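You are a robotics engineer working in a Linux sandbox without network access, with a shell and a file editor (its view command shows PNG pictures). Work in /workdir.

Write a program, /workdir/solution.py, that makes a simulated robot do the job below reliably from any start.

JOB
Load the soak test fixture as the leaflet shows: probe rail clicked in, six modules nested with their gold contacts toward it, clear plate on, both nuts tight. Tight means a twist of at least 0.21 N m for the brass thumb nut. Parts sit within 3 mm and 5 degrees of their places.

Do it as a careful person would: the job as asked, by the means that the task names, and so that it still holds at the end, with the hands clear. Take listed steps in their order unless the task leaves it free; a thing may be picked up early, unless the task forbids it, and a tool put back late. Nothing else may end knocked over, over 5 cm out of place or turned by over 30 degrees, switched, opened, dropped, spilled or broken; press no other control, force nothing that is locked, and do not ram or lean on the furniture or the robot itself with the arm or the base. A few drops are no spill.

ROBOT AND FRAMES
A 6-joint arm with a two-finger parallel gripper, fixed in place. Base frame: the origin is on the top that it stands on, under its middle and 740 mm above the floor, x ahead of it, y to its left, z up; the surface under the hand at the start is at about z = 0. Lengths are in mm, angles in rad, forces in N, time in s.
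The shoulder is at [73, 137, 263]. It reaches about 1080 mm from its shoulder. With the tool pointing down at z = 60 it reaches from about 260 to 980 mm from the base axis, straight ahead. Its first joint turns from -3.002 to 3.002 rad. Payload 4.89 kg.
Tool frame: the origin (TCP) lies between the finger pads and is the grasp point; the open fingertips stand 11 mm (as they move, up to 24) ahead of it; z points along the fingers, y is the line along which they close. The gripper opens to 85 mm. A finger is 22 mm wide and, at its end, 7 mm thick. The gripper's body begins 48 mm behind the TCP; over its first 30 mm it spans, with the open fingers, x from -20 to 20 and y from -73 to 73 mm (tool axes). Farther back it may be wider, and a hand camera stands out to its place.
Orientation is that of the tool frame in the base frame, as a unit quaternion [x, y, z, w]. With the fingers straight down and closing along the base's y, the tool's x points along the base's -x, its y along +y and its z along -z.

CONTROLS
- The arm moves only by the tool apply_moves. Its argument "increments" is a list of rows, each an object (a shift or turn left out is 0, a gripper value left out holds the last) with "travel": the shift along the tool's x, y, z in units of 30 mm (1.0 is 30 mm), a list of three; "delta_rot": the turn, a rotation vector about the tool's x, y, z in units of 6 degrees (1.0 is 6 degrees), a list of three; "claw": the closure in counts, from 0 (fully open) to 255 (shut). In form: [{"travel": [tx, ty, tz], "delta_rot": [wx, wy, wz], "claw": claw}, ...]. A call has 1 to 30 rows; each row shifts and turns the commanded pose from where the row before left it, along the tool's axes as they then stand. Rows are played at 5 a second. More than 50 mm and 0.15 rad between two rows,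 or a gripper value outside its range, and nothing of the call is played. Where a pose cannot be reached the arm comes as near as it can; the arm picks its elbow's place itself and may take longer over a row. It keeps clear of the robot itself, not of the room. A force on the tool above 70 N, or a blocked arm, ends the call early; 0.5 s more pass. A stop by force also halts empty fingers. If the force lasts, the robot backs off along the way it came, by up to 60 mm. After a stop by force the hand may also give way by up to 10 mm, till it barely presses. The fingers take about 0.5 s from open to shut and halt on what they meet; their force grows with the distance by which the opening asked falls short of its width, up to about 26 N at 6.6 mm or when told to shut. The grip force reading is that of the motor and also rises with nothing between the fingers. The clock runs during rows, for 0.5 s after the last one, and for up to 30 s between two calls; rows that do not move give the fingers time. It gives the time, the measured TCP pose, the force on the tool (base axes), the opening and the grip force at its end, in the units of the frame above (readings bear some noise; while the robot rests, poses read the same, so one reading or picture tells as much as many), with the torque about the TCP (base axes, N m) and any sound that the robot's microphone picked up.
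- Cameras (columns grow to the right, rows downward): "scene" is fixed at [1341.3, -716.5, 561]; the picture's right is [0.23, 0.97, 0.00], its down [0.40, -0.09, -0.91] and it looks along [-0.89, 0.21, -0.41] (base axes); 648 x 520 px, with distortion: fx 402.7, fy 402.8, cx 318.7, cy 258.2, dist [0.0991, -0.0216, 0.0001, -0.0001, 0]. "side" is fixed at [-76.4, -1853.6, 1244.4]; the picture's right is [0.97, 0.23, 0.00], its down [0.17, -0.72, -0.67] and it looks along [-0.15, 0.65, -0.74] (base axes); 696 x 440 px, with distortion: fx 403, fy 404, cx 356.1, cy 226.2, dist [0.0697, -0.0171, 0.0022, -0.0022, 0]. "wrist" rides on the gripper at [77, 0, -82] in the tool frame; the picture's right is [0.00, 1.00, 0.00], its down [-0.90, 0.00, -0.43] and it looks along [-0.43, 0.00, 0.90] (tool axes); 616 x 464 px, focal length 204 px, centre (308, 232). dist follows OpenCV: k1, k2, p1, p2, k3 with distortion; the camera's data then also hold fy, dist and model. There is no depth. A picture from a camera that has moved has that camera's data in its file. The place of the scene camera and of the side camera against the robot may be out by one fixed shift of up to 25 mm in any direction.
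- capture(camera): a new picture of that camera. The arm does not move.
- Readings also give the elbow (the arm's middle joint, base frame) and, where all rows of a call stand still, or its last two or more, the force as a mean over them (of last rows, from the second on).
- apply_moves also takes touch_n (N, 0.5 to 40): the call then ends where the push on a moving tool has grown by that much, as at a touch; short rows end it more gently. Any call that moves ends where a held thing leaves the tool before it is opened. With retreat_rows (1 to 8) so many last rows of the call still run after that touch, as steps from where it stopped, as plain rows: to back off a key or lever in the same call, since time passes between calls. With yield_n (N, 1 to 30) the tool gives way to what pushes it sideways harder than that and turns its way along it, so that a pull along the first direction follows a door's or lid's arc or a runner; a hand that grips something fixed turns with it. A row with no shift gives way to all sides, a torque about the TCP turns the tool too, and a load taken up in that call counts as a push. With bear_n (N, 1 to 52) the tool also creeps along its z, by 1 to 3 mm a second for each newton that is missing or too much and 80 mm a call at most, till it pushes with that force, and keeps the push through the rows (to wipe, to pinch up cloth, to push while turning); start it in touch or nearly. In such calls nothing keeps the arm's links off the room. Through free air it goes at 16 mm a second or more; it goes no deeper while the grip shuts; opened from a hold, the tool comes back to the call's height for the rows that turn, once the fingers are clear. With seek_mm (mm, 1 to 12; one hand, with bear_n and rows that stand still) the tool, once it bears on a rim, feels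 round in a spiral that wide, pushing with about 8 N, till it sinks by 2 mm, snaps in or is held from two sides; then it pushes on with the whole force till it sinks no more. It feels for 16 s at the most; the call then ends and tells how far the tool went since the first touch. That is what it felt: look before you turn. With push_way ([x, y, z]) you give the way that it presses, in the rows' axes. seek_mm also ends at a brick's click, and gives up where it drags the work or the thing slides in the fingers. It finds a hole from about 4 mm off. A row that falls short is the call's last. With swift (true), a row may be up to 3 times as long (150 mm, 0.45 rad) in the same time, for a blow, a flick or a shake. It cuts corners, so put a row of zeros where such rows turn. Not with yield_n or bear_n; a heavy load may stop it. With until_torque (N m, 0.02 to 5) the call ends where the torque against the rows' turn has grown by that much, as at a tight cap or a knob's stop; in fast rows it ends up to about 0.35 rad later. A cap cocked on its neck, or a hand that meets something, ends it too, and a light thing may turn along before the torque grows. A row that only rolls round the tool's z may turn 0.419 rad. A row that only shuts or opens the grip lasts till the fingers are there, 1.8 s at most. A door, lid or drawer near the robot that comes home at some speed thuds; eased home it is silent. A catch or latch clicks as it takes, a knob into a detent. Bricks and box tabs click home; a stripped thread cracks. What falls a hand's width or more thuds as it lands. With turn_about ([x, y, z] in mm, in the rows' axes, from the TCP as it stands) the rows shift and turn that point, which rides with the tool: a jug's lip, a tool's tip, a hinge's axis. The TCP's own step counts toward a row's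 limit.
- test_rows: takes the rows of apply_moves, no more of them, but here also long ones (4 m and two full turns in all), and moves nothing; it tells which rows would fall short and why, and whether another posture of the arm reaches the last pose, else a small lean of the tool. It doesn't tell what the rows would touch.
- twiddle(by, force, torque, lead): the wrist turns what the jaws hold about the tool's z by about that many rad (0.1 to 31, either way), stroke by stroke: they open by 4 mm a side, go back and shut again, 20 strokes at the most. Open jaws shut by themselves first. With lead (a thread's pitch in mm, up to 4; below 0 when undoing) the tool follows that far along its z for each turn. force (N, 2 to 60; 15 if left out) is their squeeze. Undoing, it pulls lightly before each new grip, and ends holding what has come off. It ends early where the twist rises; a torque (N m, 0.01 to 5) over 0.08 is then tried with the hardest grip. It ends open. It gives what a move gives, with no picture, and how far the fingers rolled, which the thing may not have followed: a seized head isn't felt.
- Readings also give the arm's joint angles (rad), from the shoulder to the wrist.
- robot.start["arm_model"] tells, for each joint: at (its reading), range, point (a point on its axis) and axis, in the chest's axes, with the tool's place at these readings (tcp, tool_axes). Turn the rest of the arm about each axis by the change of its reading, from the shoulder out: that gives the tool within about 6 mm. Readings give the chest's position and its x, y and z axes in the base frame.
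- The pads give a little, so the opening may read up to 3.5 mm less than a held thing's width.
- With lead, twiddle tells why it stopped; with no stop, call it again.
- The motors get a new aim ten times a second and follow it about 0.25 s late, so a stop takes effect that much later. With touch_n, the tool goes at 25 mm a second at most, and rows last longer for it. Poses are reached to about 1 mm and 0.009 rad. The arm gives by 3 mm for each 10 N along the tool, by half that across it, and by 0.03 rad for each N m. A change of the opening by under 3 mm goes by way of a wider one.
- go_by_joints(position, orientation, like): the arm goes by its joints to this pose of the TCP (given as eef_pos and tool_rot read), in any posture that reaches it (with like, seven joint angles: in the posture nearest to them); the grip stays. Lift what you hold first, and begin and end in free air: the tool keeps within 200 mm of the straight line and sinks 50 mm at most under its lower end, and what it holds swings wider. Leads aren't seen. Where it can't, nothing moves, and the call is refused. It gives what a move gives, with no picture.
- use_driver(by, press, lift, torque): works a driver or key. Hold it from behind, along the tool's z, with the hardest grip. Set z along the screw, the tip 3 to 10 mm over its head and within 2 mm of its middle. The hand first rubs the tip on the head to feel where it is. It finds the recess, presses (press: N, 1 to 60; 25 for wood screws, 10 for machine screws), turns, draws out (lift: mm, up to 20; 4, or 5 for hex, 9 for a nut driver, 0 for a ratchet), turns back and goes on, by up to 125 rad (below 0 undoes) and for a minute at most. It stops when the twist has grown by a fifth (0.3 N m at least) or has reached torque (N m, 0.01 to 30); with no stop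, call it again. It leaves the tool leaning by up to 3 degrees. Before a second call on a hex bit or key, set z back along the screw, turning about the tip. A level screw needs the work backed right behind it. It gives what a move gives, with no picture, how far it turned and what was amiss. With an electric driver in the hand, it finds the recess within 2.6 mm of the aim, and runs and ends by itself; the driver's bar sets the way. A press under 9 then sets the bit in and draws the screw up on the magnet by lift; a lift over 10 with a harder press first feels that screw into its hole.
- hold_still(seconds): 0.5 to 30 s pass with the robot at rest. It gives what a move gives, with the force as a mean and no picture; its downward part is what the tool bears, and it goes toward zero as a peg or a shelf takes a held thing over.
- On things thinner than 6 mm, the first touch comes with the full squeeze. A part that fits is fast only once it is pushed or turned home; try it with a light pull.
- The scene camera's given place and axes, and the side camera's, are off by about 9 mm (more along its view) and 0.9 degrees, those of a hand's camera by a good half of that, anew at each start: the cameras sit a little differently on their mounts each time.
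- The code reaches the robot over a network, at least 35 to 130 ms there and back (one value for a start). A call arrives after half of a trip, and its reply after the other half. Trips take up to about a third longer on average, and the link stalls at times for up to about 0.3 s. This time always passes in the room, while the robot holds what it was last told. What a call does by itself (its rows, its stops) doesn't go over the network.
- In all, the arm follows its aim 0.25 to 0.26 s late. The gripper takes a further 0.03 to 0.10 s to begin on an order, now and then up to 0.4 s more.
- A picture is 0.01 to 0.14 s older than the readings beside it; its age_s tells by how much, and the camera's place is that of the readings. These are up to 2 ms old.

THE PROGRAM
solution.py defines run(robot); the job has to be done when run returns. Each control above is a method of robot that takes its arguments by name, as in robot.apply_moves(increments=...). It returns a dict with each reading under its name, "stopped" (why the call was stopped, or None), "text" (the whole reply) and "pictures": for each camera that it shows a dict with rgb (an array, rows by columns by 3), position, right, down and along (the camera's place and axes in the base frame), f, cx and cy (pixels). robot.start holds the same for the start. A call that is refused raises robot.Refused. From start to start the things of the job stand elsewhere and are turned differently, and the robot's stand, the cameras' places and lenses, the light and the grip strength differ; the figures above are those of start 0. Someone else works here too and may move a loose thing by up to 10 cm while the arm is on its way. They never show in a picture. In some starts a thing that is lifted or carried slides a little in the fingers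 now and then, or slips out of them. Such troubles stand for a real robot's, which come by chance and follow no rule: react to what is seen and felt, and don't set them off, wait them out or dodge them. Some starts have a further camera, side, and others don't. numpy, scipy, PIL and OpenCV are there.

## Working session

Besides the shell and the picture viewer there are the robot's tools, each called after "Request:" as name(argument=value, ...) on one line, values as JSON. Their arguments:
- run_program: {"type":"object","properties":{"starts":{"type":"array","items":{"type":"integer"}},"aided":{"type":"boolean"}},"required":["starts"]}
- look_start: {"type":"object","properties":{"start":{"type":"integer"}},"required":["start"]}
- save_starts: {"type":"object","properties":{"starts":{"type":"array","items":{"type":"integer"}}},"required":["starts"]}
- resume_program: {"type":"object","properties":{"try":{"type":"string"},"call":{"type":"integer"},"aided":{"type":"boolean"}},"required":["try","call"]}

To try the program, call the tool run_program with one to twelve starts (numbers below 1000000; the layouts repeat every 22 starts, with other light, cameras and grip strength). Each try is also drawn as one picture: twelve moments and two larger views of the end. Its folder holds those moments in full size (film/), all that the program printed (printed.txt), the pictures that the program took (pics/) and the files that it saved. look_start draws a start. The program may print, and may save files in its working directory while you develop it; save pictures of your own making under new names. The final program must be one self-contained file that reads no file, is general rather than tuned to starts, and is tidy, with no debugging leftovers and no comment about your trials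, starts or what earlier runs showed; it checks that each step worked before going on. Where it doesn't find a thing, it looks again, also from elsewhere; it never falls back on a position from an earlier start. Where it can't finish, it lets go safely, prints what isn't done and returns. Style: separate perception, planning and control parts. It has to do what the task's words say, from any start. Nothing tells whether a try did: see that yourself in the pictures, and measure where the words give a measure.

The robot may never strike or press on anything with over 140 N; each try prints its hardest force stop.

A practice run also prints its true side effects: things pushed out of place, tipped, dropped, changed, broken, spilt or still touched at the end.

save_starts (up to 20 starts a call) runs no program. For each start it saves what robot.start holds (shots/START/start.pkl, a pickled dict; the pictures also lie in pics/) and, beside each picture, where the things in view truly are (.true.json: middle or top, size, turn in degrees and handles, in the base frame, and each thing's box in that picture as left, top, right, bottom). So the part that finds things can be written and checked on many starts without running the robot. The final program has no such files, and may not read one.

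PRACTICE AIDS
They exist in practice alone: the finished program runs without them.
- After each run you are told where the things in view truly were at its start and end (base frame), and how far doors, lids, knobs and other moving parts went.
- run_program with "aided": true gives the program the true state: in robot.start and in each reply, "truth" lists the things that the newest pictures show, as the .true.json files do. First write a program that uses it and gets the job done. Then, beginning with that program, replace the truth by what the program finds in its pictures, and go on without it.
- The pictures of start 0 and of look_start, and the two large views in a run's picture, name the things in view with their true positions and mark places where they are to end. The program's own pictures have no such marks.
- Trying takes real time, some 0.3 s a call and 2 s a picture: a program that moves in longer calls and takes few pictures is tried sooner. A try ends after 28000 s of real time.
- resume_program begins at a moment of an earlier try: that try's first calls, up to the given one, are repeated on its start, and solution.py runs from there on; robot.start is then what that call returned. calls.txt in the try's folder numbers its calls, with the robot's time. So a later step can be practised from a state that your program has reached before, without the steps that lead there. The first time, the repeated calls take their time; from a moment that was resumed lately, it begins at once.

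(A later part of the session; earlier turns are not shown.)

```bash
cd /workdir; cat src/p_arm.py src/q_job.py
```

```text
# =====================================================================================
# Control: the arm and the gripper
# =====================================================================================

ARM_GIVE = np.array([0.15, 0.15, 0.27])


class Setback(Exception):
    """A step went wrong in a way that a fresh look may mend."""


class Slipped(Setback):
    """The part has left the fingers."""


class Arm:
    def __init__(self, robot):
        self.robot, self.kinematics = robot, Kinematics(robot.start)
        self.held_width, self.heard = None, ""
        self.read(robot.start)

    def read(self, reply):
        self.tool = pose(reply["eef_pos"], axes=quaternion_matrix(reply["tool_rot"]))
        self.wrist_roll, self.opening = reply["joint angles"][-1], reply["opening"]
        self.force = np.array(reply.get("mean force") or reply["ft_force"])
        self.stopped = reply.get("stopped") or ""
        self.heard += str(reply.get("heard") or "")
        if self.held_width is not None and ("left the tool" in self.stopped or self.opening < self.held_width - 6):
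            self.held_width = None
            raise Slipped("the part slipped out of the fingers")

    def picture(self):
        return self.robot.capture(camera="wrist")["pictures"]["wrist"]

    def rows(self, waypoints, step, turn):
        """The rows that lead through these poses, with a halt at each."""
        rows = []
        for start, end in zip([self.tool] + waypoints, waypoints):
            poses = self.kinematics.glide(start, end, step, turn)
            steps = [inverse(before) @ after for before, after in zip([start] + poses, poses)]
            rows += [{"travel": (step[:3, 3] / 30).tolist(), "delta_rot": (rotation_vector(step) / np.radians(6)).tolist()}
                     for step in steps] + [{}]
        return rows

    def play(self, rows, **options):
        """Plays rows; tells whether they all ran to their end."""
        for first in range(0, len(rows), 30):
            reply = self.robot.apply_moves(increments=rows[first:first + 30], **options)
            self.read(reply)
            if self.stopped or "out of reach" in reply["text"]:
                return False
        return True

    def can_follow(self, waypoints):
        """Asks the robot whether it can keep to these poses without meeting itself."""
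        tries = ([row for row in self.rows(waypoints, step, step / 250) if row] for step in (60, 120, 240, 480))
        rows = next((rows for rows in tries if len(rows) <= 30), None)
        try:
            return rows is not None and "every row is in reach" in self.robot.test_rows(increments=rows)["text"]
        except self.robot.Refused:
            return False

    def follow(self, waypoints):
        """Moves briskly through free air; tells whether the poses were all in reach."""
        step, turn = (45, 0.13) if self.held_width is None else (30, 0.1)
        start, arrived = self.tool, self.play(self.rows(waypoints, step, turn))
        if self.stopped:
            self.back_off([start] + waypoints)
            raise Setback("the arm was stopped on its way")
        return arrived

    def back_off(self, waypoints):
        """Goes back a little along the way that it came through these poses."""
        path = [tool for ends in zip(waypoints, waypoints[1:]) for tool in self.kinematics.glide(*ends, 15, 0.06)]
        nearest = int(np.argmin([np.linalg.norm((tool - self.tool) * [200, 200, 200, 1]) for tool in path]))
        self.creep([path[max(nearest - 3, 0)]], force=25)

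    def creep(self, waypoints, force=8, step=5):
        """Moves slowly near things; tells whether it got there without a touch."""
        return self.play(self.rows(waypoints, step, step / 100), touch_n=force)

    def push(self, offset, force, step=1.5):
        """Shifts slowly; tells whether a touch ended the shift."""
        return not self.creep([shifted(self.tool, offset)], force, step)

    def settle(self, target, tolerance, span=20.0):
        """Takes out the last of the pose's error, as it shows at `span` from the TCP."""
        for _ in range(8):
            shift, turn = target[:3, 3] - self.tool[:3, 3], rotation_vector(target[:3, :3] @ self.tool[:3, :3].T)
            if max(np.hypot(*shift[:2]), span * abs(turn[2]), abs(shift[2]) / 2, span * np.hypot(*turn[:2]) / 2) < tolerance:
                return
            self.play(self.rows([nudged(self.tool, 0.7 * np.r_[shift, turn], self.tool[:3, 3])], 5, 0.05))

    def feel_in(self, force):
        """Feels round for the pins or walls of a place below, and pushes the part home."""
        self.play([{}] * 3, bear_n=force, seek_mm=4, push_way=(-self.tool[2, :3]).tolist())
        self.relax()

    def relax(self):
        """Gives way till the tool no longer presses on anything."""
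        for _ in range(3):
            self.play([{}] * 2)
            force = np.r_[self.force[:2], max(self.force[2], 0)]
            if np.linalg.norm(force) < 4:
                return
            self.play(self.rows([shifted(self.tool, force * ARM_GIVE)], 3, 0.05))

    def open(self, width):
        self.held_width = None
        self.play([{"claw": int(np.clip(round((FULLY_OPEN - width) * 255 / 85.5), 0, 255))}])

    def grip(self, width, spare):
        """Shuts the fingers; tells whether they hold something of about this width, or up to `spare` wider."""
        self.play([{"claw": 255}])
        self.held_width = width if -3.5 < self.opening - width < 2.6 + spare else None
        return self.held_width is not None

    def screw_down(self, angle, lead, torque):
        """Turns a nut, stroke by stroke, and ends open. Gives whether the twist rose to the torque, and the angle."""
        self.held_width = None
        reply = self.robot.twiddle(by=angle, lead=lead, torque=torque)
        self.read(reply)
        return "rose to the torque" in self.stopped, abs(reply.get("fingers rolled") or 0.0)

    def unwind(self):
        """Rolls the wrist away from the end of its range."""
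        excess = abs(self.wrist_roll) - 2.7
        if excess > 0:
            self.follow([self.tool @ pose(yaw=-np.sign(self.wrist_roll) * excess)])


# =====================================================================================
# Control: the job
# =====================================================================================

SURVEY_HEIGHT = 460.0
VIEWING_DISTANCES = {"module": 180.0, "nut": 180.0, "rail": 250.0, "plate": 280.0}
NUT_PITCH, NUT_TORQUE, PROOF_TORQUES = 1.25, 0.3, (0.25, 0.25, 0.24, 0.23, 0.22)
NAMES = {"rail": "probe rail", "module": "module", "plate": "clear plate", "nut": "thumb nut"}


class Unfinished(Exception):
    """The job cannot be taken any further."""


class Job:
    def __init__(self, robot):
        self.arm, self.mount = Arm(robot), Mount()
        self.scene = self.planner = None
        self.load = self.held = None
        self.fixture_views = []

    # ---- getting about

    def router(self):
        return self.planner.router(self.arm.opening, self.load and self.load.kind, self.held)

    def leave(self):
        """Gets the hand into free air."""
        for _ in range(2):
            way = self.router().way_out(self.arm.tool, backward=self.load is None)
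            way = way[1:] if way else [shifted(self.arm.tool, UP * 40)]
            if np.linalg.norm(way[-1][:3, 3] - self.arm.tool[:3, 3]) < 4 or self.arm.creep(way, force=14):
                return
        raise Setback("the hand caught on something")

    def route(self, router, onward):
        """A way through free air to the first of these poses from which the arm can go on through the rest, or None."""
        ways = router.transits(self.arm.tool, onward[0], self.scene.fixture[:3, 3])
        return next((way for way in itertools.islice(ways, 3) if self.arm.can_follow(way + onward[1:])), None)

    def travel(self, onward):
        """Goes to the first of these poses if there is a route; tells whether it got there."""
        way = self.route(self.router(), onward)
        return way is not None and self.arm.follow(way)

    # ---- looking

    def look(self):
        view = View(self.arm.picture(), self.arm.tool[:3, 3], self.arm.opening, self.mount)
        view.hide(ROBOT_STAND if self.scene is None else self.scene.screens())
        return view

    def look_at(self, place, distance, count=2):
        """Views of a place from several sides."""
        self.leave()
        if self.arm.opening < FULLY_OPEN - 3:
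            self.arm.open(FULLY_OPEN)
        views = []
        for _ in range(count):
            options = (tool for tool in self.router().viewpoints(self.arm.tool, place, distance)
                       if all(abs(wrap(tool_yaw(tool) - tool_yaw(view.tool))) > 1.3
                              or flat_distance((tool @ CAMERA_ON_TOOL)[:3, 3], view.camera[:3, 3]) > 0.5 * distance
                              for view in views))
            if any(self.travel([tool]) for tool in itertools.islice(options, 15)):
                views.append(self.look())
        return views

    def look_round(self):
        """Finds the fixture from high above, and gives the views taken."""
        arm, views = self.arm, []
        start = arm.tool[:3, 3] * [1, 1, 0]
        for rise, swing in ((0, 0), (60, 0.4), (60, -0.4), (100, 0.8), (100, -0.8)):
            arm.follow([shifted(arm.tool, UP * (SURVEY_HEIGHT + rise - arm.tool[2, 3]))])
            place = rotation(UP * swing) @ start + UP * (SURVEY_HEIGHT + rise)
            for turn in np.radians([-135, -45, 45, 135]):
                tool = tool_pose(place, arm.kinematics.azimuth(place) - 0.25 + turn)
                if arm.can_follow([tool]) and arm.follow([tool]):
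                    views.append(self.look())
            fixture = find_fixture(views[-8:], self.mount) if views else None
            if fixture is not None:
                return fixture, views
        raise Unfinished("the fixture was not found")

    def survey(self):
        """Finds the fixture and what stands round it, and measures how the camera sits on the hand."""
        fixture, views = self.look_round()
        self.scene = scene = Scene(fixture, views)
        self.planner = Planner(self.arm.kinematics, scene)
        for view in views:
            view.hide(scene.screens())
        for distance, reaches in ((330, (4, 2.5, 1.5)), (210, (3, 2, 1.5, 1.5))):
            self.fixture_views = self.look_at(scene.fixture[:3, 3], distance, 4)
            views += self.fixture_views
            scene.fixture = calibrate(scene.fixture, views, self.mount, reaches)
        for x in (-310, 310):
            views += self.look_at(transform(scene.fixture, (x, 0, 0)), 340)
        scene.tray = find_tray(views, scene.fixture, scene.bench)
        scene.search(views)

    def sweep(self, kind, distance):
        """Looks over the bench patch by patch, outward from the hand, till a part of this kind turns up."""
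        scene = self.scene
        lines = [np.linspace(low, high, 2 * round((high - low) / distance) + 1)[1::2] for low, high in scene.bench.T]
        patches = list(transform(scene.fixture, box_corners(*lines, [0])))
        while patches and not scene.of_kind(kind):
            patches.sort(key=lambda patch: flat_distance(patch, self.arm.tool[:3, 3]))
            patch = patches.pop(0)
            views = self.look_at(patch, distance)
            if views:
                scene.update(views, patch, 0.7 * distance)

    def inspect(self, part):
        """Measures a loose part and its neighbours from near; tells whether it is still there."""
        distance = VIEWING_DISTANCES[part.kind]
        views = self.look_at(part.place, distance, 2 if part.stands else 4)
        if not part.seen_best_in(views):
            views += self.look_at(part.place, 1.4 * distance, 4)
        if views:
            self.scene.update(views, part.place, 0.75 * distance)
        return part in self.scene.loose

    def find_fallen(self, part):
        """Looks for a part that has left the fingers; the hand may have gone on a little since it fell."""
        self.scene.fallen.add(part.kind)
        place = self.arm.tool[:3, 3] * [1, 1, 0]
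        place += (part.place - place) * [1, 1, 0] * 70 / max(70, flat_distance(part.place, place))
        views = self.look_at(place, 230, 3)
        if views:
            self.scene.update(views, place, 150)
        self.search_fixture(part.kind)

    def search_fixture(self, kind):
        """Looks for a missing part on the fixture, from where the fixture was last seen in good order."""
        views = []
        for earlier in self.fixture_views:
            if self.scene.missing(kind) and self.travel([earlier.tool]):
                self.arm.settle(earlier.tool, 0.5)
                views.append(self.look())
                views[-1].compare(earlier, 25)
        if views:
            self.scene.search(views, self.scene.fixture[:3, 3], 200)

    # ---- handling

    def choose(self, kind):
        """The next transfer toward getting a part of this kind into its place."""
        scene, planner = self.scene, self.planner
        if kind in scene.fallen and not scene.of_kind(kind):
            self.search_fixture(kind)
        for distance in (330, 240):
            self.sweep(kind, distance)
        parts = sorted(scene.of_kind(kind), key=lambda part: (not scene.on_fixture(part.place), len(part.failed_grasps),
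                                                              part.stands, flat_distance(part.place, scene.fixture[:3, 3])))
        if not parts:
            raise Unfinished(f"no {kind} was found")
        part = next((part for part in parts[:-1] if not part.stands or any(planner.fittings(part))), parts[-1])
        if not self.inspect(part):
            raise Setback(f"the {kind} is not where it was")
        for transfer in planner.transfers(part):
            if self.route(planner.router(transfer.opening), transfer.way_in):
                return transfer
        part.failed_grasps.append(None)
        raise Setback(f"there is no way to take the {kind}")

    def pick(self, transfer):
        arm, part, grasp, way = self.arm, transfer.part, transfer.grasp, transfer.way_in
        part.failed_grasps.append(grasp)
        arm.open(transfer.opening)
        if not self.travel(way):
            raise Setback(f"the {part.kind} is out of reach")
        arm.settle(way[0], 1.5)
        if part.stands and has_moved(part, self.look()):
            raise Setback(f"the {part.kind} has been moved")
        if not arm.creep(way[1:], force=6, step=4):
            raise Setback(f"the fingers met something near the {part.kind}")
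        arm.settle(way[-1], 0.8)
        if not arm.grip(grasp.width, 0.6 * grasp.spare + 4 * (not transfer.final)):
            arm.open(transfer.opening)
            raise Setback(f"the fingers missed the {part.kind}")
        self.scene.loose.remove(part)
        self.load, self.held = part, grasp.held(arm.tool, part.frame)
        self.leave()

    def measure_load(self):
        self.held = held_pose(self.load.kind, self.held, self.look())

    def carry_over(self, goal):
        """Brings the load above a goal, and measures how it then lies in the fingers."""
        way = self.router().way_out(shifted(goal @ inverse(self.held), UP * HOVER_HEIGHTS[self.load.kind]))
        if way is None or not self.travel(way[::-1]) or not self.arm.creep(way[-2::-1]):
            raise Setback(f"there is no way for the {self.load.kind}")
        self.measure_load()

    def release(self):
        self.load = self.held = None
        self.arm.open(self.arm.opening + RELEASE_GAP)

    def set_down(self, goal):
        """Leaves the load on the bench."""
        self.carry_over(goal)
        self.arm.creep([shifted(goal @ inverse(self.held), UP * 8)], force=5, step=3)
        self.arm.push(-UP * 12, force=3)
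        self.scene.loose.append(left_at(self.load.kind, goal))
        self.release()

    def seat(self, goal):
        """Lowers the load into its place; tells whether it went home."""
        arm, kind = self.arm, self.load.kind
        tool = goal @ inverse(self.held)
        if not arm.can_follow([shifted(tool, UP * HOVER_HEIGHTS[kind]), tool]) or self.planner.router(arm.opening).clearance(tool) < -1.5:
            return False
        poised = shifted(tool, UP * (ENTRY_HEIGHTS[kind] + 4))
        arm.creep([shifted(tool, UP * HOVER_HEIGHTS[kind]), poised], force=5, step=3)
        arm.settle(poised, 0.5, span=np.abs(SHAPES[kind].hull).max())
        arm.heard = ""
        arm.push(-UP * (ENTRY_HEIGHTS[kind] + 10), force=6)
        if arm.tool[2, 3] - tool[2, 3] > 3:
            arm.feel_in(6 if kind == "nut" else 12)
        if arm.tool[2, 3] - tool[2, 3] > (3 if kind == "nut" else 6):
            return False
        if kind == "rail":
            for force in (12, 20, 30):
                if "snap" not in arm.heard:
                    arm.push(-UP * 15, force, step=1)
            return "snap" in arm.heard
        return True

    def tighten(self, goal):
        """Runs the nut in the fingers down its stud; tells whether it ended tight."""
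        arm, part = self.arm, self.load
        self.load = self.held = None
        self.scene.fitted.append(part)
        part.frame = shifted(goal, -UP * NUT_RUN)
        lowest_grip = part.frame[:3, 3] + UP * (4 + fingertip_reach(GRIP_SIZES["nut"][0]))
        to_go, travel_per_rad = NUT_RUN + NUT_PITCH, NUT_PITCH / (2 * np.pi)
        for _ in range(6):
            stopped, turned = arm.screw_down(min(to_go / travel_per_rad, 15), NUT_PITCH, NUT_TORQUE)
            to_go = 0 if stopped else max(to_go - turned * travel_per_rad, 0)
            arm.settle(tool_pose(lowest_grip + UP * to_go, tool_yaw(arm.tool)), 1.0)
            if to_go < 0.2:
                break
        tight = any(arm.screw_down(3, 0, torque)[0] for torque in PROOF_TORQUES)
        arm.unwind()
        return tight

    def insert(self, goal):
        """Puts the load in its place in the fixture, and gives the part."""
        part = self.load
        self.carry_over(goal)
        for _ in range(3):
            if self.seat(goal):
                break
            self.arm.creep([shifted(self.arm.tool, UP * (HOVER_HEIGHTS[part.kind] + goal[2, 3] - (self.arm.tool @ self.held)[2, 3]))], force=25)
            self.measure_load()
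        else:
            if part.kind == "rail" and "rail" in self.scene.fallen:
                # It looks the same upside down, but then it does not click.
                self.held = self.held @ RAIL_OVERTURNED
            raise Setback(f"the {part.kind} did not go into its place")
        if part.kind == "nut":
            if not self.tighten(goal):
                raise Unfinished("a nut did not get tight")
        else:
            self.release()
            self.scene.fitted.append(part)
            part.frame = goal
        return part

    def confirm(self, part):
        """Checks in pictures that a part sits in its place."""
        views = self.look_at(self.scene.fixture[:3, 3] + UP * 25, 215, 4)
        if is_in_place(part, views) or any(is_in_place(part, self.look_at(part.place, stretch * VIEWING_DISTANCES[part.kind], 3))
                                           for stretch in (1, 1.2)):
            self.fixture_views = views
            return
        if part.kind in ("rail", "nut"):
            raise Unfinished(f"the {part.kind} does not sit in its place")
        self.scene.fitted.remove(part)
        self.scene.loose.append(part)
        self.scene.fallen.add(part.kind)
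        raise Setback(f"the {part.kind} does not sit in its place")

    def recover(self):
        """Ends a failed attempt with an empty hand in free air."""
        for _ in range(3):
            try:
                if self.load is not None and self.arm.held_width is None:
                    part, self.load, self.held = self.load, None, None
                    self.find_fallen(part)
                self.leave()
                if self.load is not None:
                    self.load.frame = self.arm.tool @ self.held
                    goal = self.planner.parking(self.load, self.held, self.arm.held_width, self.arm.tool)
                    if goal is None:
                        break
                    self.set_down(goal)
                    self.leave()
                return
            except Setback:
                pass
        raise Unfinished("the hand could not be freed")

    def install(self, kind):
        """Gets one part of this kind into the fixture, trying again after each setback."""
        touched = []
        for _ in range(24):
            try:
                while touched:
                    self.inspect(touched.pop())
                transfer = self.choose(kind)
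                touched.append(transfer.part)
                self.pick(transfer)
                touched.clear()
                if transfer.final:
                    self.confirm(self.insert(transfer.goal))
                    return
                self.set_down(transfer.goal)
            except Setback as setback:
                print(f"Trying again: {setback}.")
                self.recover()
        raise Unfinished(f"the {kind} could not be put in")

    def stand_clear(self):
        """Lets go of what the hand holds and lifts it clear of the work."""
        with contextlib.suppress(Setback, Unfinished):
            if self.scene is not None:
                self.recover()
                self.look_at(self.scene.fixture[:3, 3], 330, 1)


def run(robot):
    job = Job(robot)
    steps = [(kind, NAMES[kind] + f" {number + 1}" * (len(places) > 1))
             for kind, places in PLACES.items() for number in range(len(places))]
    try:
        job.survey()
        while steps:
            job.install(steps[0][0])
            print(f"Done: {steps.pop(0)[1]}.")
    except (Unfinished, Setback, robot.Refused) as reason:
        print(f"Stopped: {reason}. Not done: {', '.join(name for _, name in steps)}.")
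    job.stand_clear()
```

```bash
cd /workdir; cat src/d_find.py src/k_kin.py
```

```text
# =====================================================================================
# Perception: finding the things
# =====================================================================================

class Chart:
    """The colour classes of several pictures, laid on one level rectangle."""

    def __init__(self, views, frame, half_sizes, cell, height):
        self.points = plane_grid(frame, half_sizes, cell) * [1, 1, 0] + UP * height
        self.cell, self.yaw = cell, yaw_of(frame)
        self.maps, total = dict.fromkeys(views[0].maps, 0), 0
        for view in views:
            in_camera = transform(inverse(view.camera), self.points).astype(np.float32)
            weight = (300 * float(view.camera[2, 3] - height) / np.sum(in_camera ** 2, axis=2)) ** 2
            at = view.pixels(in_camera).astype(np.float32)
            weight *= cv2.remap(view.clear, at, None, cv2.INTER_LINEAR) * (in_camera[..., 2] > 10)
            total = total + weight
            for name, image in view.maps.items():
                self.maps[name] = self.maps[name] + weight * cv2.remap(image, at, None, cv2.INTER_LINEAR)
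        self.maps = {name: image / (total + 1e-9) for name, image in self.maps.items()}
        self.seen = (total > 0.01).astype(np.float32)

    def mean_under(self, image, kernel):
        """The mean of what was seen of a map under a kernel, and whether enough of it was seen."""
        margin = len(kernel) // 2
        share, total = slide(np.pad([self.seen, image * self.seen], [(0, 0), (margin, margin), (margin, margin)]),
                             kernel / kernel.sum())
        return total / np.maximum(share, 1e-3), share > 0.55

    def kernel_axes(self, radius, yaw):
        steps = np.arange(-int(radius / self.cell), int(radius / self.cell) + 1) * self.cell
        x, y = np.meshgrid(steps, steps)
        turn = yaw - self.yaw
        return x * np.cos(turn) + y * np.sin(turn), y * np.cos(turn) - x * np.sin(turn)

    def standing_out(self, inner_map, inner, ring_map, ring):
        inside, inside_seen = self.mean_under(inner_map, inner)
        around, around_seen = self.mean_under(ring_map, ring)
        return (inside - around) * (inside_seen & around_seen)

    def peaks(self, scores, yaws, apart, count):
        """The poses with the highest scores, from one map of scores for each yaw."""
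        score, best, found = np.max(scores, axis=0), np.argmax(scores, axis=0), []
        while score.max() > 0.15 and len(found) < count:
            spot = np.unravel_index(np.argmax(score), score.shape)
            found.append(pose(self.points[spot] * [1, 1, 0], yaws[best[spot]]))
            score = score * (np.linalg.norm(self.points - self.points[spot], axis=2) > apart)
        return found

    def rectangles(self, inner_map, ring_map, length, width, count, allowed=1.0):
        """The poses of the rectangles that stand out best from a ring round them."""
        yaws, scores = np.arange(0, np.pi, min(0.15, 3.5 * self.cell / length)), []
        for yaw in yaws:
            x, y = self.kernel_axes(np.hypot(length, width) / 2 + 32, yaw)
            outside = np.maximum(np.abs(x) - length / 2, np.abs(y) - width / 2)
            scores.append(self.standing_out(inner_map, outside < 0, ring_map, (outside > 3) & (outside < 22)) * allowed)
        return self.peaks(scores, yaws, length / 2, count)

    def spots(self, image, radius, ring, count, allowed):
        """The poses of the round patches that stand out best."""
        distance = np.hypot(*self.kernel_axes(ring + 8, 0))
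        score = self.standing_out(image, distance < radius, image, (distance > ring) & (distance < ring + 8))
        return self.peaks([smooth(score, 3 / self.cell) * allowed], [0.0], 2.2 * radius, count)

    def covered(self, frame, corners, margin):
        """Where the chart lies within a margin of the upright box round these corners of a thing."""
        level = pose(frame[:3, 3], yaw_of(frame))
        local, outline = transform(inverse(level), self.points), transform(inverse(level) @ frame, corners)
        return np.all(((local > outline.min(0) - margin) & (local < outline.max(0) + margin))[..., :2], axis=2)


def nearest_views(views, points, count, share=0.9):
    """The views that show these points from nearest."""
    showing = [view for view in views if view.shows(points) > share]
    return sorted(showing, key=lambda view: np.linalg.norm(view.camera[:3, 3] - points.mean(0)))[:count]


def find_fixture(views, mount):
    """The fixture's pose, without regard to its label's side, or None. Refines the camera's mount."""
    chart = Chart(views, pose((400, 0, 0)), (800, 800), 6, DECK_Z)
    for rough in chart.rectangles(chart.maps["plain"], 1 - chart.maps["bench"], 280, 156, 3):
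        fixture = calibrate(fit_pose(SHAPES["fixture"], rough, views, reaches=(8, 6, 4, 3)), views, mount, (6, 4, 3, 2))
        if edge_support(SHAPES["fixture"], fixture, views) > 0.52:
            return fixture
        mount.frame = CAMERA_ON_TOOL
    return None


def find_bench(views, fixture):
    """The bench top's least and greatest x and y in the fixture's frame: where its outline holds the most blue."""
    chart = Chart(views, fixture, BENCH_SIZE / 2 + 300, 6, 0)
    outline = np.ones(np.round(BENCH_SIZE[::-1] / chart.cell).astype(int) + 1)
    blue = slide((chart.maps["bench"] - 0.1) * chart.seen, outline)
    middle = np.array(np.unravel_index(np.argmax(blue), blue.shape)[::-1]) * chart.cell - 300
    return middle + np.outer([-0.5, 0.5], BENCH_SIZE)


def find_leaflet(views, fixture, bench):
    """The pose of the leaflet's stand, or None. Its foot is a long white edge that faces the fixture."""
    chart = Chart(views, fixture, (650, 650), 6, 0)
    toward, to_fixture = fixture[:3, 3] - chart.points, inverse(fixture)
    yaws, scores = yaw_of(fixture) + np.arange(-np.pi, np.pi, 0.07), []
    for yaw in yaws:
        x, y = chart.kernel_axes(LEAFLET_WIDTH / 2 + 50, yaw)
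        beyond, front = np.abs(x) - LEAFLET_WIDTH / 2, heading(yaw + np.pi / 2)
        face = (beyond < 0) & (y < 0) & (y > -40)
        ring = (beyond < 40) & (y < 20) & (y > -40) & ~((beyond < 4) & (y < 4))
        back = transform(to_fixture, chart.points - LEAFLET_DEPTH * front)[..., :2]
        allowed = np.all((back > bench[0] - 50) & (back < bench[1] + 50), axis=2)
        allowed &= toward @ front > 0.6 * np.linalg.norm(toward, axis=2)
        scores.append(chart.standing_out(chart.maps["white"], face, 1 - chart.maps["bench"], ring) * allowed)
    for rough in chart.peaks(scores, yaws, 0, 1):
        return fit_pose(SHAPES["leaflet"], rough, views, reaches=(10, 8, 5, 3))
    return None


def find_tray(views, fixture, bench):
    """The pink tray's pose, or None."""
    chart = Chart(views, fixture @ pose((*bench.mean(0), 0)), np.ptp(bench, axis=0) / 2, 6, 8)
    for rough in chart.rectangles(chart.maps["tray"], chart.maps["tray"], 220, 160, 1):
        return fit_pose(SHAPES["tray"], rough, nearest_views(views, transform(rough, SHAPES["tray"].hull), 4, 0.4) or views)
    return None


def rough_parts(kind, chart, allowed, count):
    """Rough poses of what looks like a part of this kind, best first."""
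    maps = chart.maps
    if kind == "rail":
        return chart.rectangles(maps["white"], maps["white"], 198, 24, count, allowed)
    if kind == "plate":
        return chart.rectangles(maps["red"], maps["red"], 78, 16, count, allowed)
    if kind == "nut":
        return chart.spots(maps["gold"], 12, 20, count, allowed)
    if "new" in maps:
        return chart.spots(maps["new"], 17, 32, count, allowed)
    return chart.spots(np.maximum(maps["plain"] - 3 * maps["gold"], 0), 13, 28, count, allowed)


# The share of a part's borders that must show if it may lie anyhow, and if it stands on the bench.
LEAST_EVIDENCE = {"module": (0.42, 0.46), "rail": (0.7, 0.6), "plate": (0.25, 0.35), "nut": (0.45, 0.45)}
SURE = 1.3


def handle_redness(frame, views):
    """How red the pictures are where a plate at this pose has its handle."""
    handle = transform(frame, box_corners(np.linspace(-35, 35, 12), [0], [26]))[None]
    red = sum(view.sample(view.maps["red"] * view.clear, handle).sum() for view in views)
    return red / (sum(view.sample(view.clear, handle).sum() for view in views) + 1e-3)


def match_score(kind, frame, views, standing=False):
    """How well a part at this pose fits the pictures; above 1 it is taken to be there, above SURE it surely is."""
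    evidence = edge_support(SHAPES[kind], frame, views)
    if kind == "module" and standing:
        evidence = (evidence + best_shift(SHAPES[kind], frame, views, 1)[0]) / 2
    if kind == "plate":
        evidence *= min(1.0, handle_redness(frame, views) / 0.75)
    return evidence / LEAST_EVIDENCE[kind][standing]


def best_fit(kind, frames, views, reaches=FROM_AFAR):
    """Score and pose of the best of the upright fits that begin at these poses."""
    fits = [fit_pose(SHAPES[kind], frame, views, RESTING, reaches) for frame in frames]
    return max(((match_score(kind, frame, views, standing=True), frame) for frame in fits), key=lambda entry: entry[0])


def identify_standing(kind, rough, views):
    """Score and exact pose of a part of this kind that stands near a rough pose."""
    if kind != "module":
        return best_fit(kind, [rough], views)
    guesses = [best_shift(SHAPES[kind], rough @ pose(yaw=yaw), views[:2], 12) for yaw in np.arange(18) * np.pi / 9]
    guesses.sort(key=lambda guess: -guess[0])
    return best_fit(kind, [frame for _, frame in guesses[:2]], views, reaches=(3, 2, 1.5))


def right_way_round(nut, views):
    """A nut's pose with the hub on the side where the pictures show it, and with its y axis level."""
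    nut = max((nut, nut @ NUT_OVERTURNED), key=lambda frame: edge_support(SHAPES["hub"], frame, views))
    return nut @ pose(yaw=np.arctan2(nut[2, 1], nut[2, 0]))


def free_fits(kind, frames, views, reaches=(3, 2.5, 2, 1.5, 1.5)):
    """Scores and poses, best first, of fits that begin at these poses and may end tilted or raised."""
    fits = [fit_pose(SHAPES[kind], frame, views, ANYHOW, reaches) for frame in frames]
    if kind == "nut":
        fits = [right_way_round(frame, views) for frame in fits]
    return sorted(((match_score(kind, frame, views), frame) for frame in fits), key=lambda entry: -entry[0])


def fallen_fits(part, views):
    """The same for a part that may have fallen over or may lean on something, near its supposed place."""
    shape = SHAPES[part.kind]
    if part.kind in ("module", "nut"):
        return free_fits(part.kind, likely_attitudes(shape, part.place, views, 24), views)
    rolls = (0, -0.45, 0.45, -0.9, 0.9, 1.5) if part.kind == "rail" else (0, -0.2, 0.2, -0.45, 0.45)
    starts, floor = [], part.hull[:, 2].min()
    for roll, pitch in itertools.product(rolls, np.arange(-3, 4) * 0.11):
        frame = pose(part.place, yaw_of(part.frame), rotation([0, pitch, 0]) @ rotation([roll, 0, 0])) @ pose(-shape.middle)
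        starts.append(shifted(frame, UP * (floor - transform(frame, shape.hull)[:, 2].min())))
    coarse = free_fits(part.kind, starts, views, (6, 4, 3))[:5]
    return free_fits(part.kind, [shifted(frame, UP * rise) for _, frame in coarse for rise in (0, -7, 7)], views)


def held_pose(kind, expected, view):
    """The pose, in the tool's frame, of a part that may have slid or swung between the pads."""
    shape, down = SHAPES[kind], -view.tool[2, :3] * [1, 0, 1]
    view.tool = np.eye(4)
    spreads = (0.7, 0, 1.5, 0, 0.03, 0)

    def fit(drop, swing):
        frame = fit_pose(shape, nudged(expected, np.r_[drop * down, 0, swing, 0], PAD_CENTRE), [view], spreads,
                         (4, 2.5, 1.5, 1.5), PAD_CENTRE)
        return edge_support(shape, frame, [view]) - 0.003 * drop - 0.3 * abs(swing), frame

    score, frame = fit(0, 0)
    if score < 0.65:
        swings = np.arange(-4, 5) * (0.05 if kind in ("rail", "plate") else 0.1)
        best_score, best = max((fit(drop, swing) for drop in (0, 3, 6, 9) for swing in swings), key=lambda entry: entry[0])
        frame = best if best_score > score + 0.12 else frame
    return frame


def placing_error(kind, frame, goal):
    """How far a part is from a goal pose, in mm and in rad."""
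    middle, error = SHAPES[kind].middle, inverse(goal) @ frame
    turn = tilt_of(error) if kind == "nut" else np.linalg.norm(rotation_vector(error))
    return np.linalg.norm(transform(error, middle) - middle), turn


def has_moved(part, view):
    """Whether a picture shows that a part is no longer where it was measured."""
    if view.shows(part.hull) < 0.4:
        return False
    frame = fit_pose(SHAPES[part.kind], part.frame, [view], reaches=FROM_NEAR)
    shift, turn = placing_error(part.kind, frame, part.frame)
    return edge_support(SHAPES[part.kind], frame, [view]) < 0.25 or shift > 2.5 or turn > 0.07


def is_in_place(part, views):
    """Whether pictures show a part at its pose in the fixture."""
    frame = fit_pose(SHAPES[part.kind], part.frame, views, (20, 20, 4, 0.05, 0.05, 0.3), FROM_NEAR)
    shift, turn = placing_error(part.kind, frame, part.frame)
    return edge_support(SHAPES[part.kind], frame, views) > 0.4 and shift < 3.5 and turn < 0.08


class Part:
    def __init__(self, kind, frame):
        self.kind, self.frame, self.failed_grasps = kind, frame, []

    @property
    def place(self):
        return transform(self.frame, SHAPES[self.kind].middle)

    @property
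    def hull(self):
        return transform(self.frame, SHAPES[self.kind].hull)

    @property
    def stands(self):
        """Whether it is upright on the bench or in the tray."""
        return tilt_of(self.frame) < 1e-3 and self.frame[2, 3] < TRAY_FLOOR + 1

    def overlaps(self, other):
        points = transform(inverse(other.frame) @ self.frame, body_points(self.kind))
        return any(np.all((points > low + 3.5) & (points < high - 3.5), axis=1).any()
                   for low, high in np.swapaxes(BOXES[other.kind], 1, 2))

    def seen_best_in(self, views):
        return nearest_views(views, self.hull, 3 if self.stands else 4, 0.99 if self.kind in ("module", "nut") else 0.45)


class Scene:
    """What is known of the workplace. The fixture's frame has the leaflet and the wall at -y."""

    def __init__(self, fixture, views):
        self.leaflet = find_leaflet(views, fixture, find_bench(views, fixture))
        turned = self.leaflet is not None and transform(inverse(fixture), self.leaflet[:3, 3])[1] > 0
        self.fixture = fixture @ pose(yaw=np.pi * turned)
        self.bench = find_bench(views, self.fixture)
        self.tray, self.loose, self.fitted, self.fallen = None, [], [], set()

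    def screens(self):
        """The corners of the tall things that may hide a part from the camera."""
        return ROBOT_STAND + ([] if self.leaflet is None else [transform(self.leaflet, LEAFLET_UPPER_PART)])

    def on_bench(self, points, margin):
        local = transform(inverse(self.fixture), points)[..., :2]
        return bool(np.all((local > self.bench[0] + margin) & (local < self.bench[1] - margin)))

    def on_fixture(self, place):
        return bool(np.all(np.abs(transform(inverse(self.fixture), place)[:2]) < (140, 78)))

    def on_floor(self, place, yaw):
        """The pose of a part that stands at a place, on the bench or in the tray."""
        in_tray = self.tray is not None and np.all(np.abs(transform(inverse(self.tray), place)[:2]) < (106, 76))
        return pose((*place[:2], TRAY_FLOOR * in_tray), yaw)

    def of_kind(self, kind):
        return [part for part in self.loose if part.kind == kind]

    def wanted(self, kind):
        return len(PLACES[kind]) - sum(part.kind == kind for part in self.fitted)

    def next_place(self, kind):
        """The poses that the next part of this kind may have in the fixture."""
        return [self.fixture @ place for place in PLACES[kind][-self.wanted(kind)]]

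    def missing(self, kind):
        return max(self.wanted(kind) - len(self.of_kind(kind)), 0)

    @contextlib.contextmanager
    def without(self, part, *instead):
        loose, self.loose = self.loose, [other for other in self.loose if other is not part] + list(instead)
        try:
            yield
        finally:
            self.loose = loose

    def has_room(self, part):
        return part.hull[:, 2].min() > -5 and not any(map(part.overlaps, self.fitted))

    def identify(self, part, views, may_have_fallen):
        """Score and pose of a part like this one near its place."""
        kind, standing = part.kind, (0.0, part.frame)
        if not self.on_fixture(part.place):
            standing = identify_standing(kind, self.on_floor(part.place, yaw_of(part.frame)), views)
        if standing[0] > SURE or not (may_have_fallen and kind in self.fallen):
            return standing
        score, frame = next((fit for fit in fallen_fits(part, views) if self.has_room(Part(kind, fit[1]))), standing)
        differs = tilt_of(frame) > 0.1 or frame[2, 3] > standing[1][2, 3] + 4
        if standing[0] > 1 and not (differs and score > match_score(kind, standing[1], views) + 0.2):
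            return standing
        return score, frame

    def recheck(self, part, views):
        """Refits a loose part to the views that show it, and forgets it if it is no longer there."""
        near = part.seen_best_in(views)
        if not near:
            return
        if part.stands:
            score, frame = best_fit(part.kind, [self.on_floor(part.place, yaw_of(part.frame))], near, (4, 2.5, 1.5, 1.5))
        else:
            score, frame = free_fits(part.kind, [part.frame], near)[0]
        if score < SURE:
            score, frame = max((score, frame), self.identify(part, near, True), key=lambda entry: entry[0])
        if score > 1:
            part.frame = frame
        else:
            self.loose.remove(part)

    def guesses(self, kind, views, chart):
        """Parts at rough poses where a chart seems to show this kind on the bench, then where fallen ones may lie."""
        allowed = chart.covered(self.fixture, box_corners(*self.bench.T, [0]), -12)
        allowed &= ~chart.covered(self.fixture, SHAPES["fixture"].hull, 5)
        if self.leaflet is not None:
            allowed &= ~chart.covered(self.leaflet, SHAPES["leaflet"].hull, 0)
        for part in self.loose:
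            allowed &= ~chart.covered(part.frame, SHAPES[part.kind].hull, 5)
        yield from (Part(kind, rough) for rough in rough_parts(kind, chart, allowed, self.missing(kind) + 2))
        if kind in self.fallen and (kind != "module" or "new" in chart.maps):
            for floor in (18, 58, 32, 46):
                chart = Chart(views, self.fixture, (280, 220), 3, floor + 1.5 * SHAPES[kind].middle[2])
                allowed = chart.covered(self.fixture, SHAPES["fixture"].hull, 12)
                yield from (Part(kind, shifted(rough, UP * floor)) for rough in rough_parts(kind, chart, allowed, 2))

    def search(self, views, centre=None, reach=None):
        """Adds the parts not yet known that these views show, on the whole bench or round a place."""
        if centre is None:
            chart = Chart(views, self.fixture @ pose((*self.bench.mean(0), 0)), np.ptp(self.bench, axis=0) / 2, 4, 20)
        else:
            chart = Chart(views, pose(centre), (reach, reach), 3, 20)
        for kind in ("plate", "rail", "nut", "module"):
            single, fits = len(PLACES[kind]) == 1, []
            if not self.wanted(kind) or (single and not self.missing(kind)):
                continue
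            for guess in self.guesses(kind, views, chart):
                lost = self.missing(kind) > sum(score > SURE for score, _ in fits)
                if (lost or guess.stands) and guess.seen_best_in(views):
                    fits.append(self.identify(guess, guess.seen_best_in(views), lost))
            for score, frame in sorted(fits, key=lambda entry: -entry[0]):
                part = Part(kind, frame)
                if score > 1 and not any(map(part.overlaps, self.loose)) and (self.missing(kind) or (part.stands and not single)):
                    self.loose.append(part)

    def update(self, views, centre, reach):
        """Brings what is known of the parts round a place up to date."""
        for part in [part for part in self.loose if flat_distance(part.place, centre) < reach]:
            self.recheck(part, views)
        self.search(views, centre, reach + 60)


# =====================================================================================
# Planning: the arm's reach
# =====================================================================================

def tool_yaw(tool):
    return yaw_of(tool[:3, :3] @ FINGERS_DOWN)


def tool_lean(tool):
    """The tool's tilt as a rotation vector in its own yawed frame."""
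    return rotation_vector(rotation(-UP * tool_yaw(tool)) @ tool[:3, :3] @ FINGERS_DOWN)


class Kinematics:
    """The arm's joints as screw axes, taken from the robot's own arm model."""

    MARGINS = np.array([0.1, 0.1, 0.16, 0.1, 0.1, 0.07])

    def __init__(self, start):
        model = start["arm_model"]
        chest = pose(start["chest position"], axes=nearest_rotation(np.transpose(start["chest axes"])))
        self.used = [i for i, axis in enumerate(model["axis"]) if np.linalg.norm(axis) > 0.5]
        self.home = np.array(model["at"])[self.used]
        self.limits = np.array(model["range"])[self.used]
        self.points = transform(chest, model["point"])[self.used]
        axes = np.array(model["axis"])[self.used] @ chest[:3, :3].T
        self.axes = axes / np.linalg.norm(axes, axis=1, keepdims=True)
        self.tool = chest @ pose(model["tcp"], axes=nearest_rotation(np.transpose(model["tool_axes"])))

    def forward(self, joints):
        """The tool's pose, and a point on and the direction of each joint's axis."""
        motion, points, axes = np.eye(4), np.zeros((6, 3)), np.zeros((6, 3))
        for i in range(6):
            points[i] = motion[:3, :3] @ self.points[i] + motion[:3, 3]
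            axes[i] = motion[:3, :3] @ self.axes[i]
            step = np.eye(4)
            step[:3, :3] = rotation(axes[i] * (joints[i] - self.home[i]))
            step[:3, 3] = points[i] - step[:3, :3] @ points[i]
            motion = step @ motion
        return motion @ self.tool, points, axes

    def solve(self, target, seed):
        """The joint angles near the seed that give this pose, or None."""
        joints = np.array(seed, float)
        for _ in range(25):
            tool, points, axes = self.forward(joints)
            error = np.r_[target[:3, 3] - tool[:3, 3], 300 * rotation_vector(target[:3, :3] @ tool[:3, :3].T)]
            if np.linalg.norm(error) < 0.5:
                return joints
            jacobian = np.r_[np.cross(axes, tool[:3, 3] - points).T, 300 * axes.T]
            step = np.linalg.solve(jacobian.T @ jacobian + 25 * np.eye(6), jacobian.T @ error)
            joints += step * min(1.0, 0.4 / np.abs(step).max())
        return None

    def azimuth(self, place):
        return np.arctan2(place[1] - self.points[0, 1], place[0] - self.points[0, 0])

    def radius(self, place):
        return flat_distance(place, self.points[0])

    def joints_for(self, target):
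        """Joint angles for this pose in the arm's starting posture, whatever their limits, or None."""
        swing = wrap(self.azimuth(target[:3, 3]) - self.azimuth(self.tool[:3, 3]))
        seed = self.home.copy()
        seed[0] += swing
        seed[5] += wrap(swing - tool_yaw(target) + tool_yaw(self.tool))
        joints = self.solve(target, seed)
        return None if joints is None else np.r_[joints[:5], wrap(joints[5])]

    def within_limits(self, joints, share=1.0):
        """Whether the joints keep this share of their margins from the ends of their ranges."""
        if joints is None:
            return False
        return bool(np.all(np.minimum(joints - self.limits[:, 0], self.limits[:, 1] - joints) > share * self.MARGINS))

    def glide(self, start, end, step, turn):
        """Poses from start (left out) to end, turning the way round that the wrist's range allows."""
        shift, yaw, lean = end[:3, 3] - start[:3, 3], tool_yaw(start), tool_lean(start)
        yaw_change, lean_change = wrap(tool_yaw(end) - yaw), tool_lean(end) - lean
        before, after = self.joints_for(start), self.joints_for(end)
        if before is not None and after is not None:
            by_joints = after[0] - before[0] - (after[5] - before[5])
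            yaw_change += 2 * np.pi * round((by_joints - yaw_change) / (2 * np.pi))
        angle = np.hypot(yaw_change, np.linalg.norm(lean_change))
        count = int(max(1, np.ceil(np.linalg.norm(shift) / step), np.ceil(angle / turn)))
        return [pose(start[:3, 3] + s * shift, yaw + s * yaw_change, rotation(lean + s * lean_change) @ FINGERS_DOWN)
                for s in np.arange(1, count + 1) / count]
```

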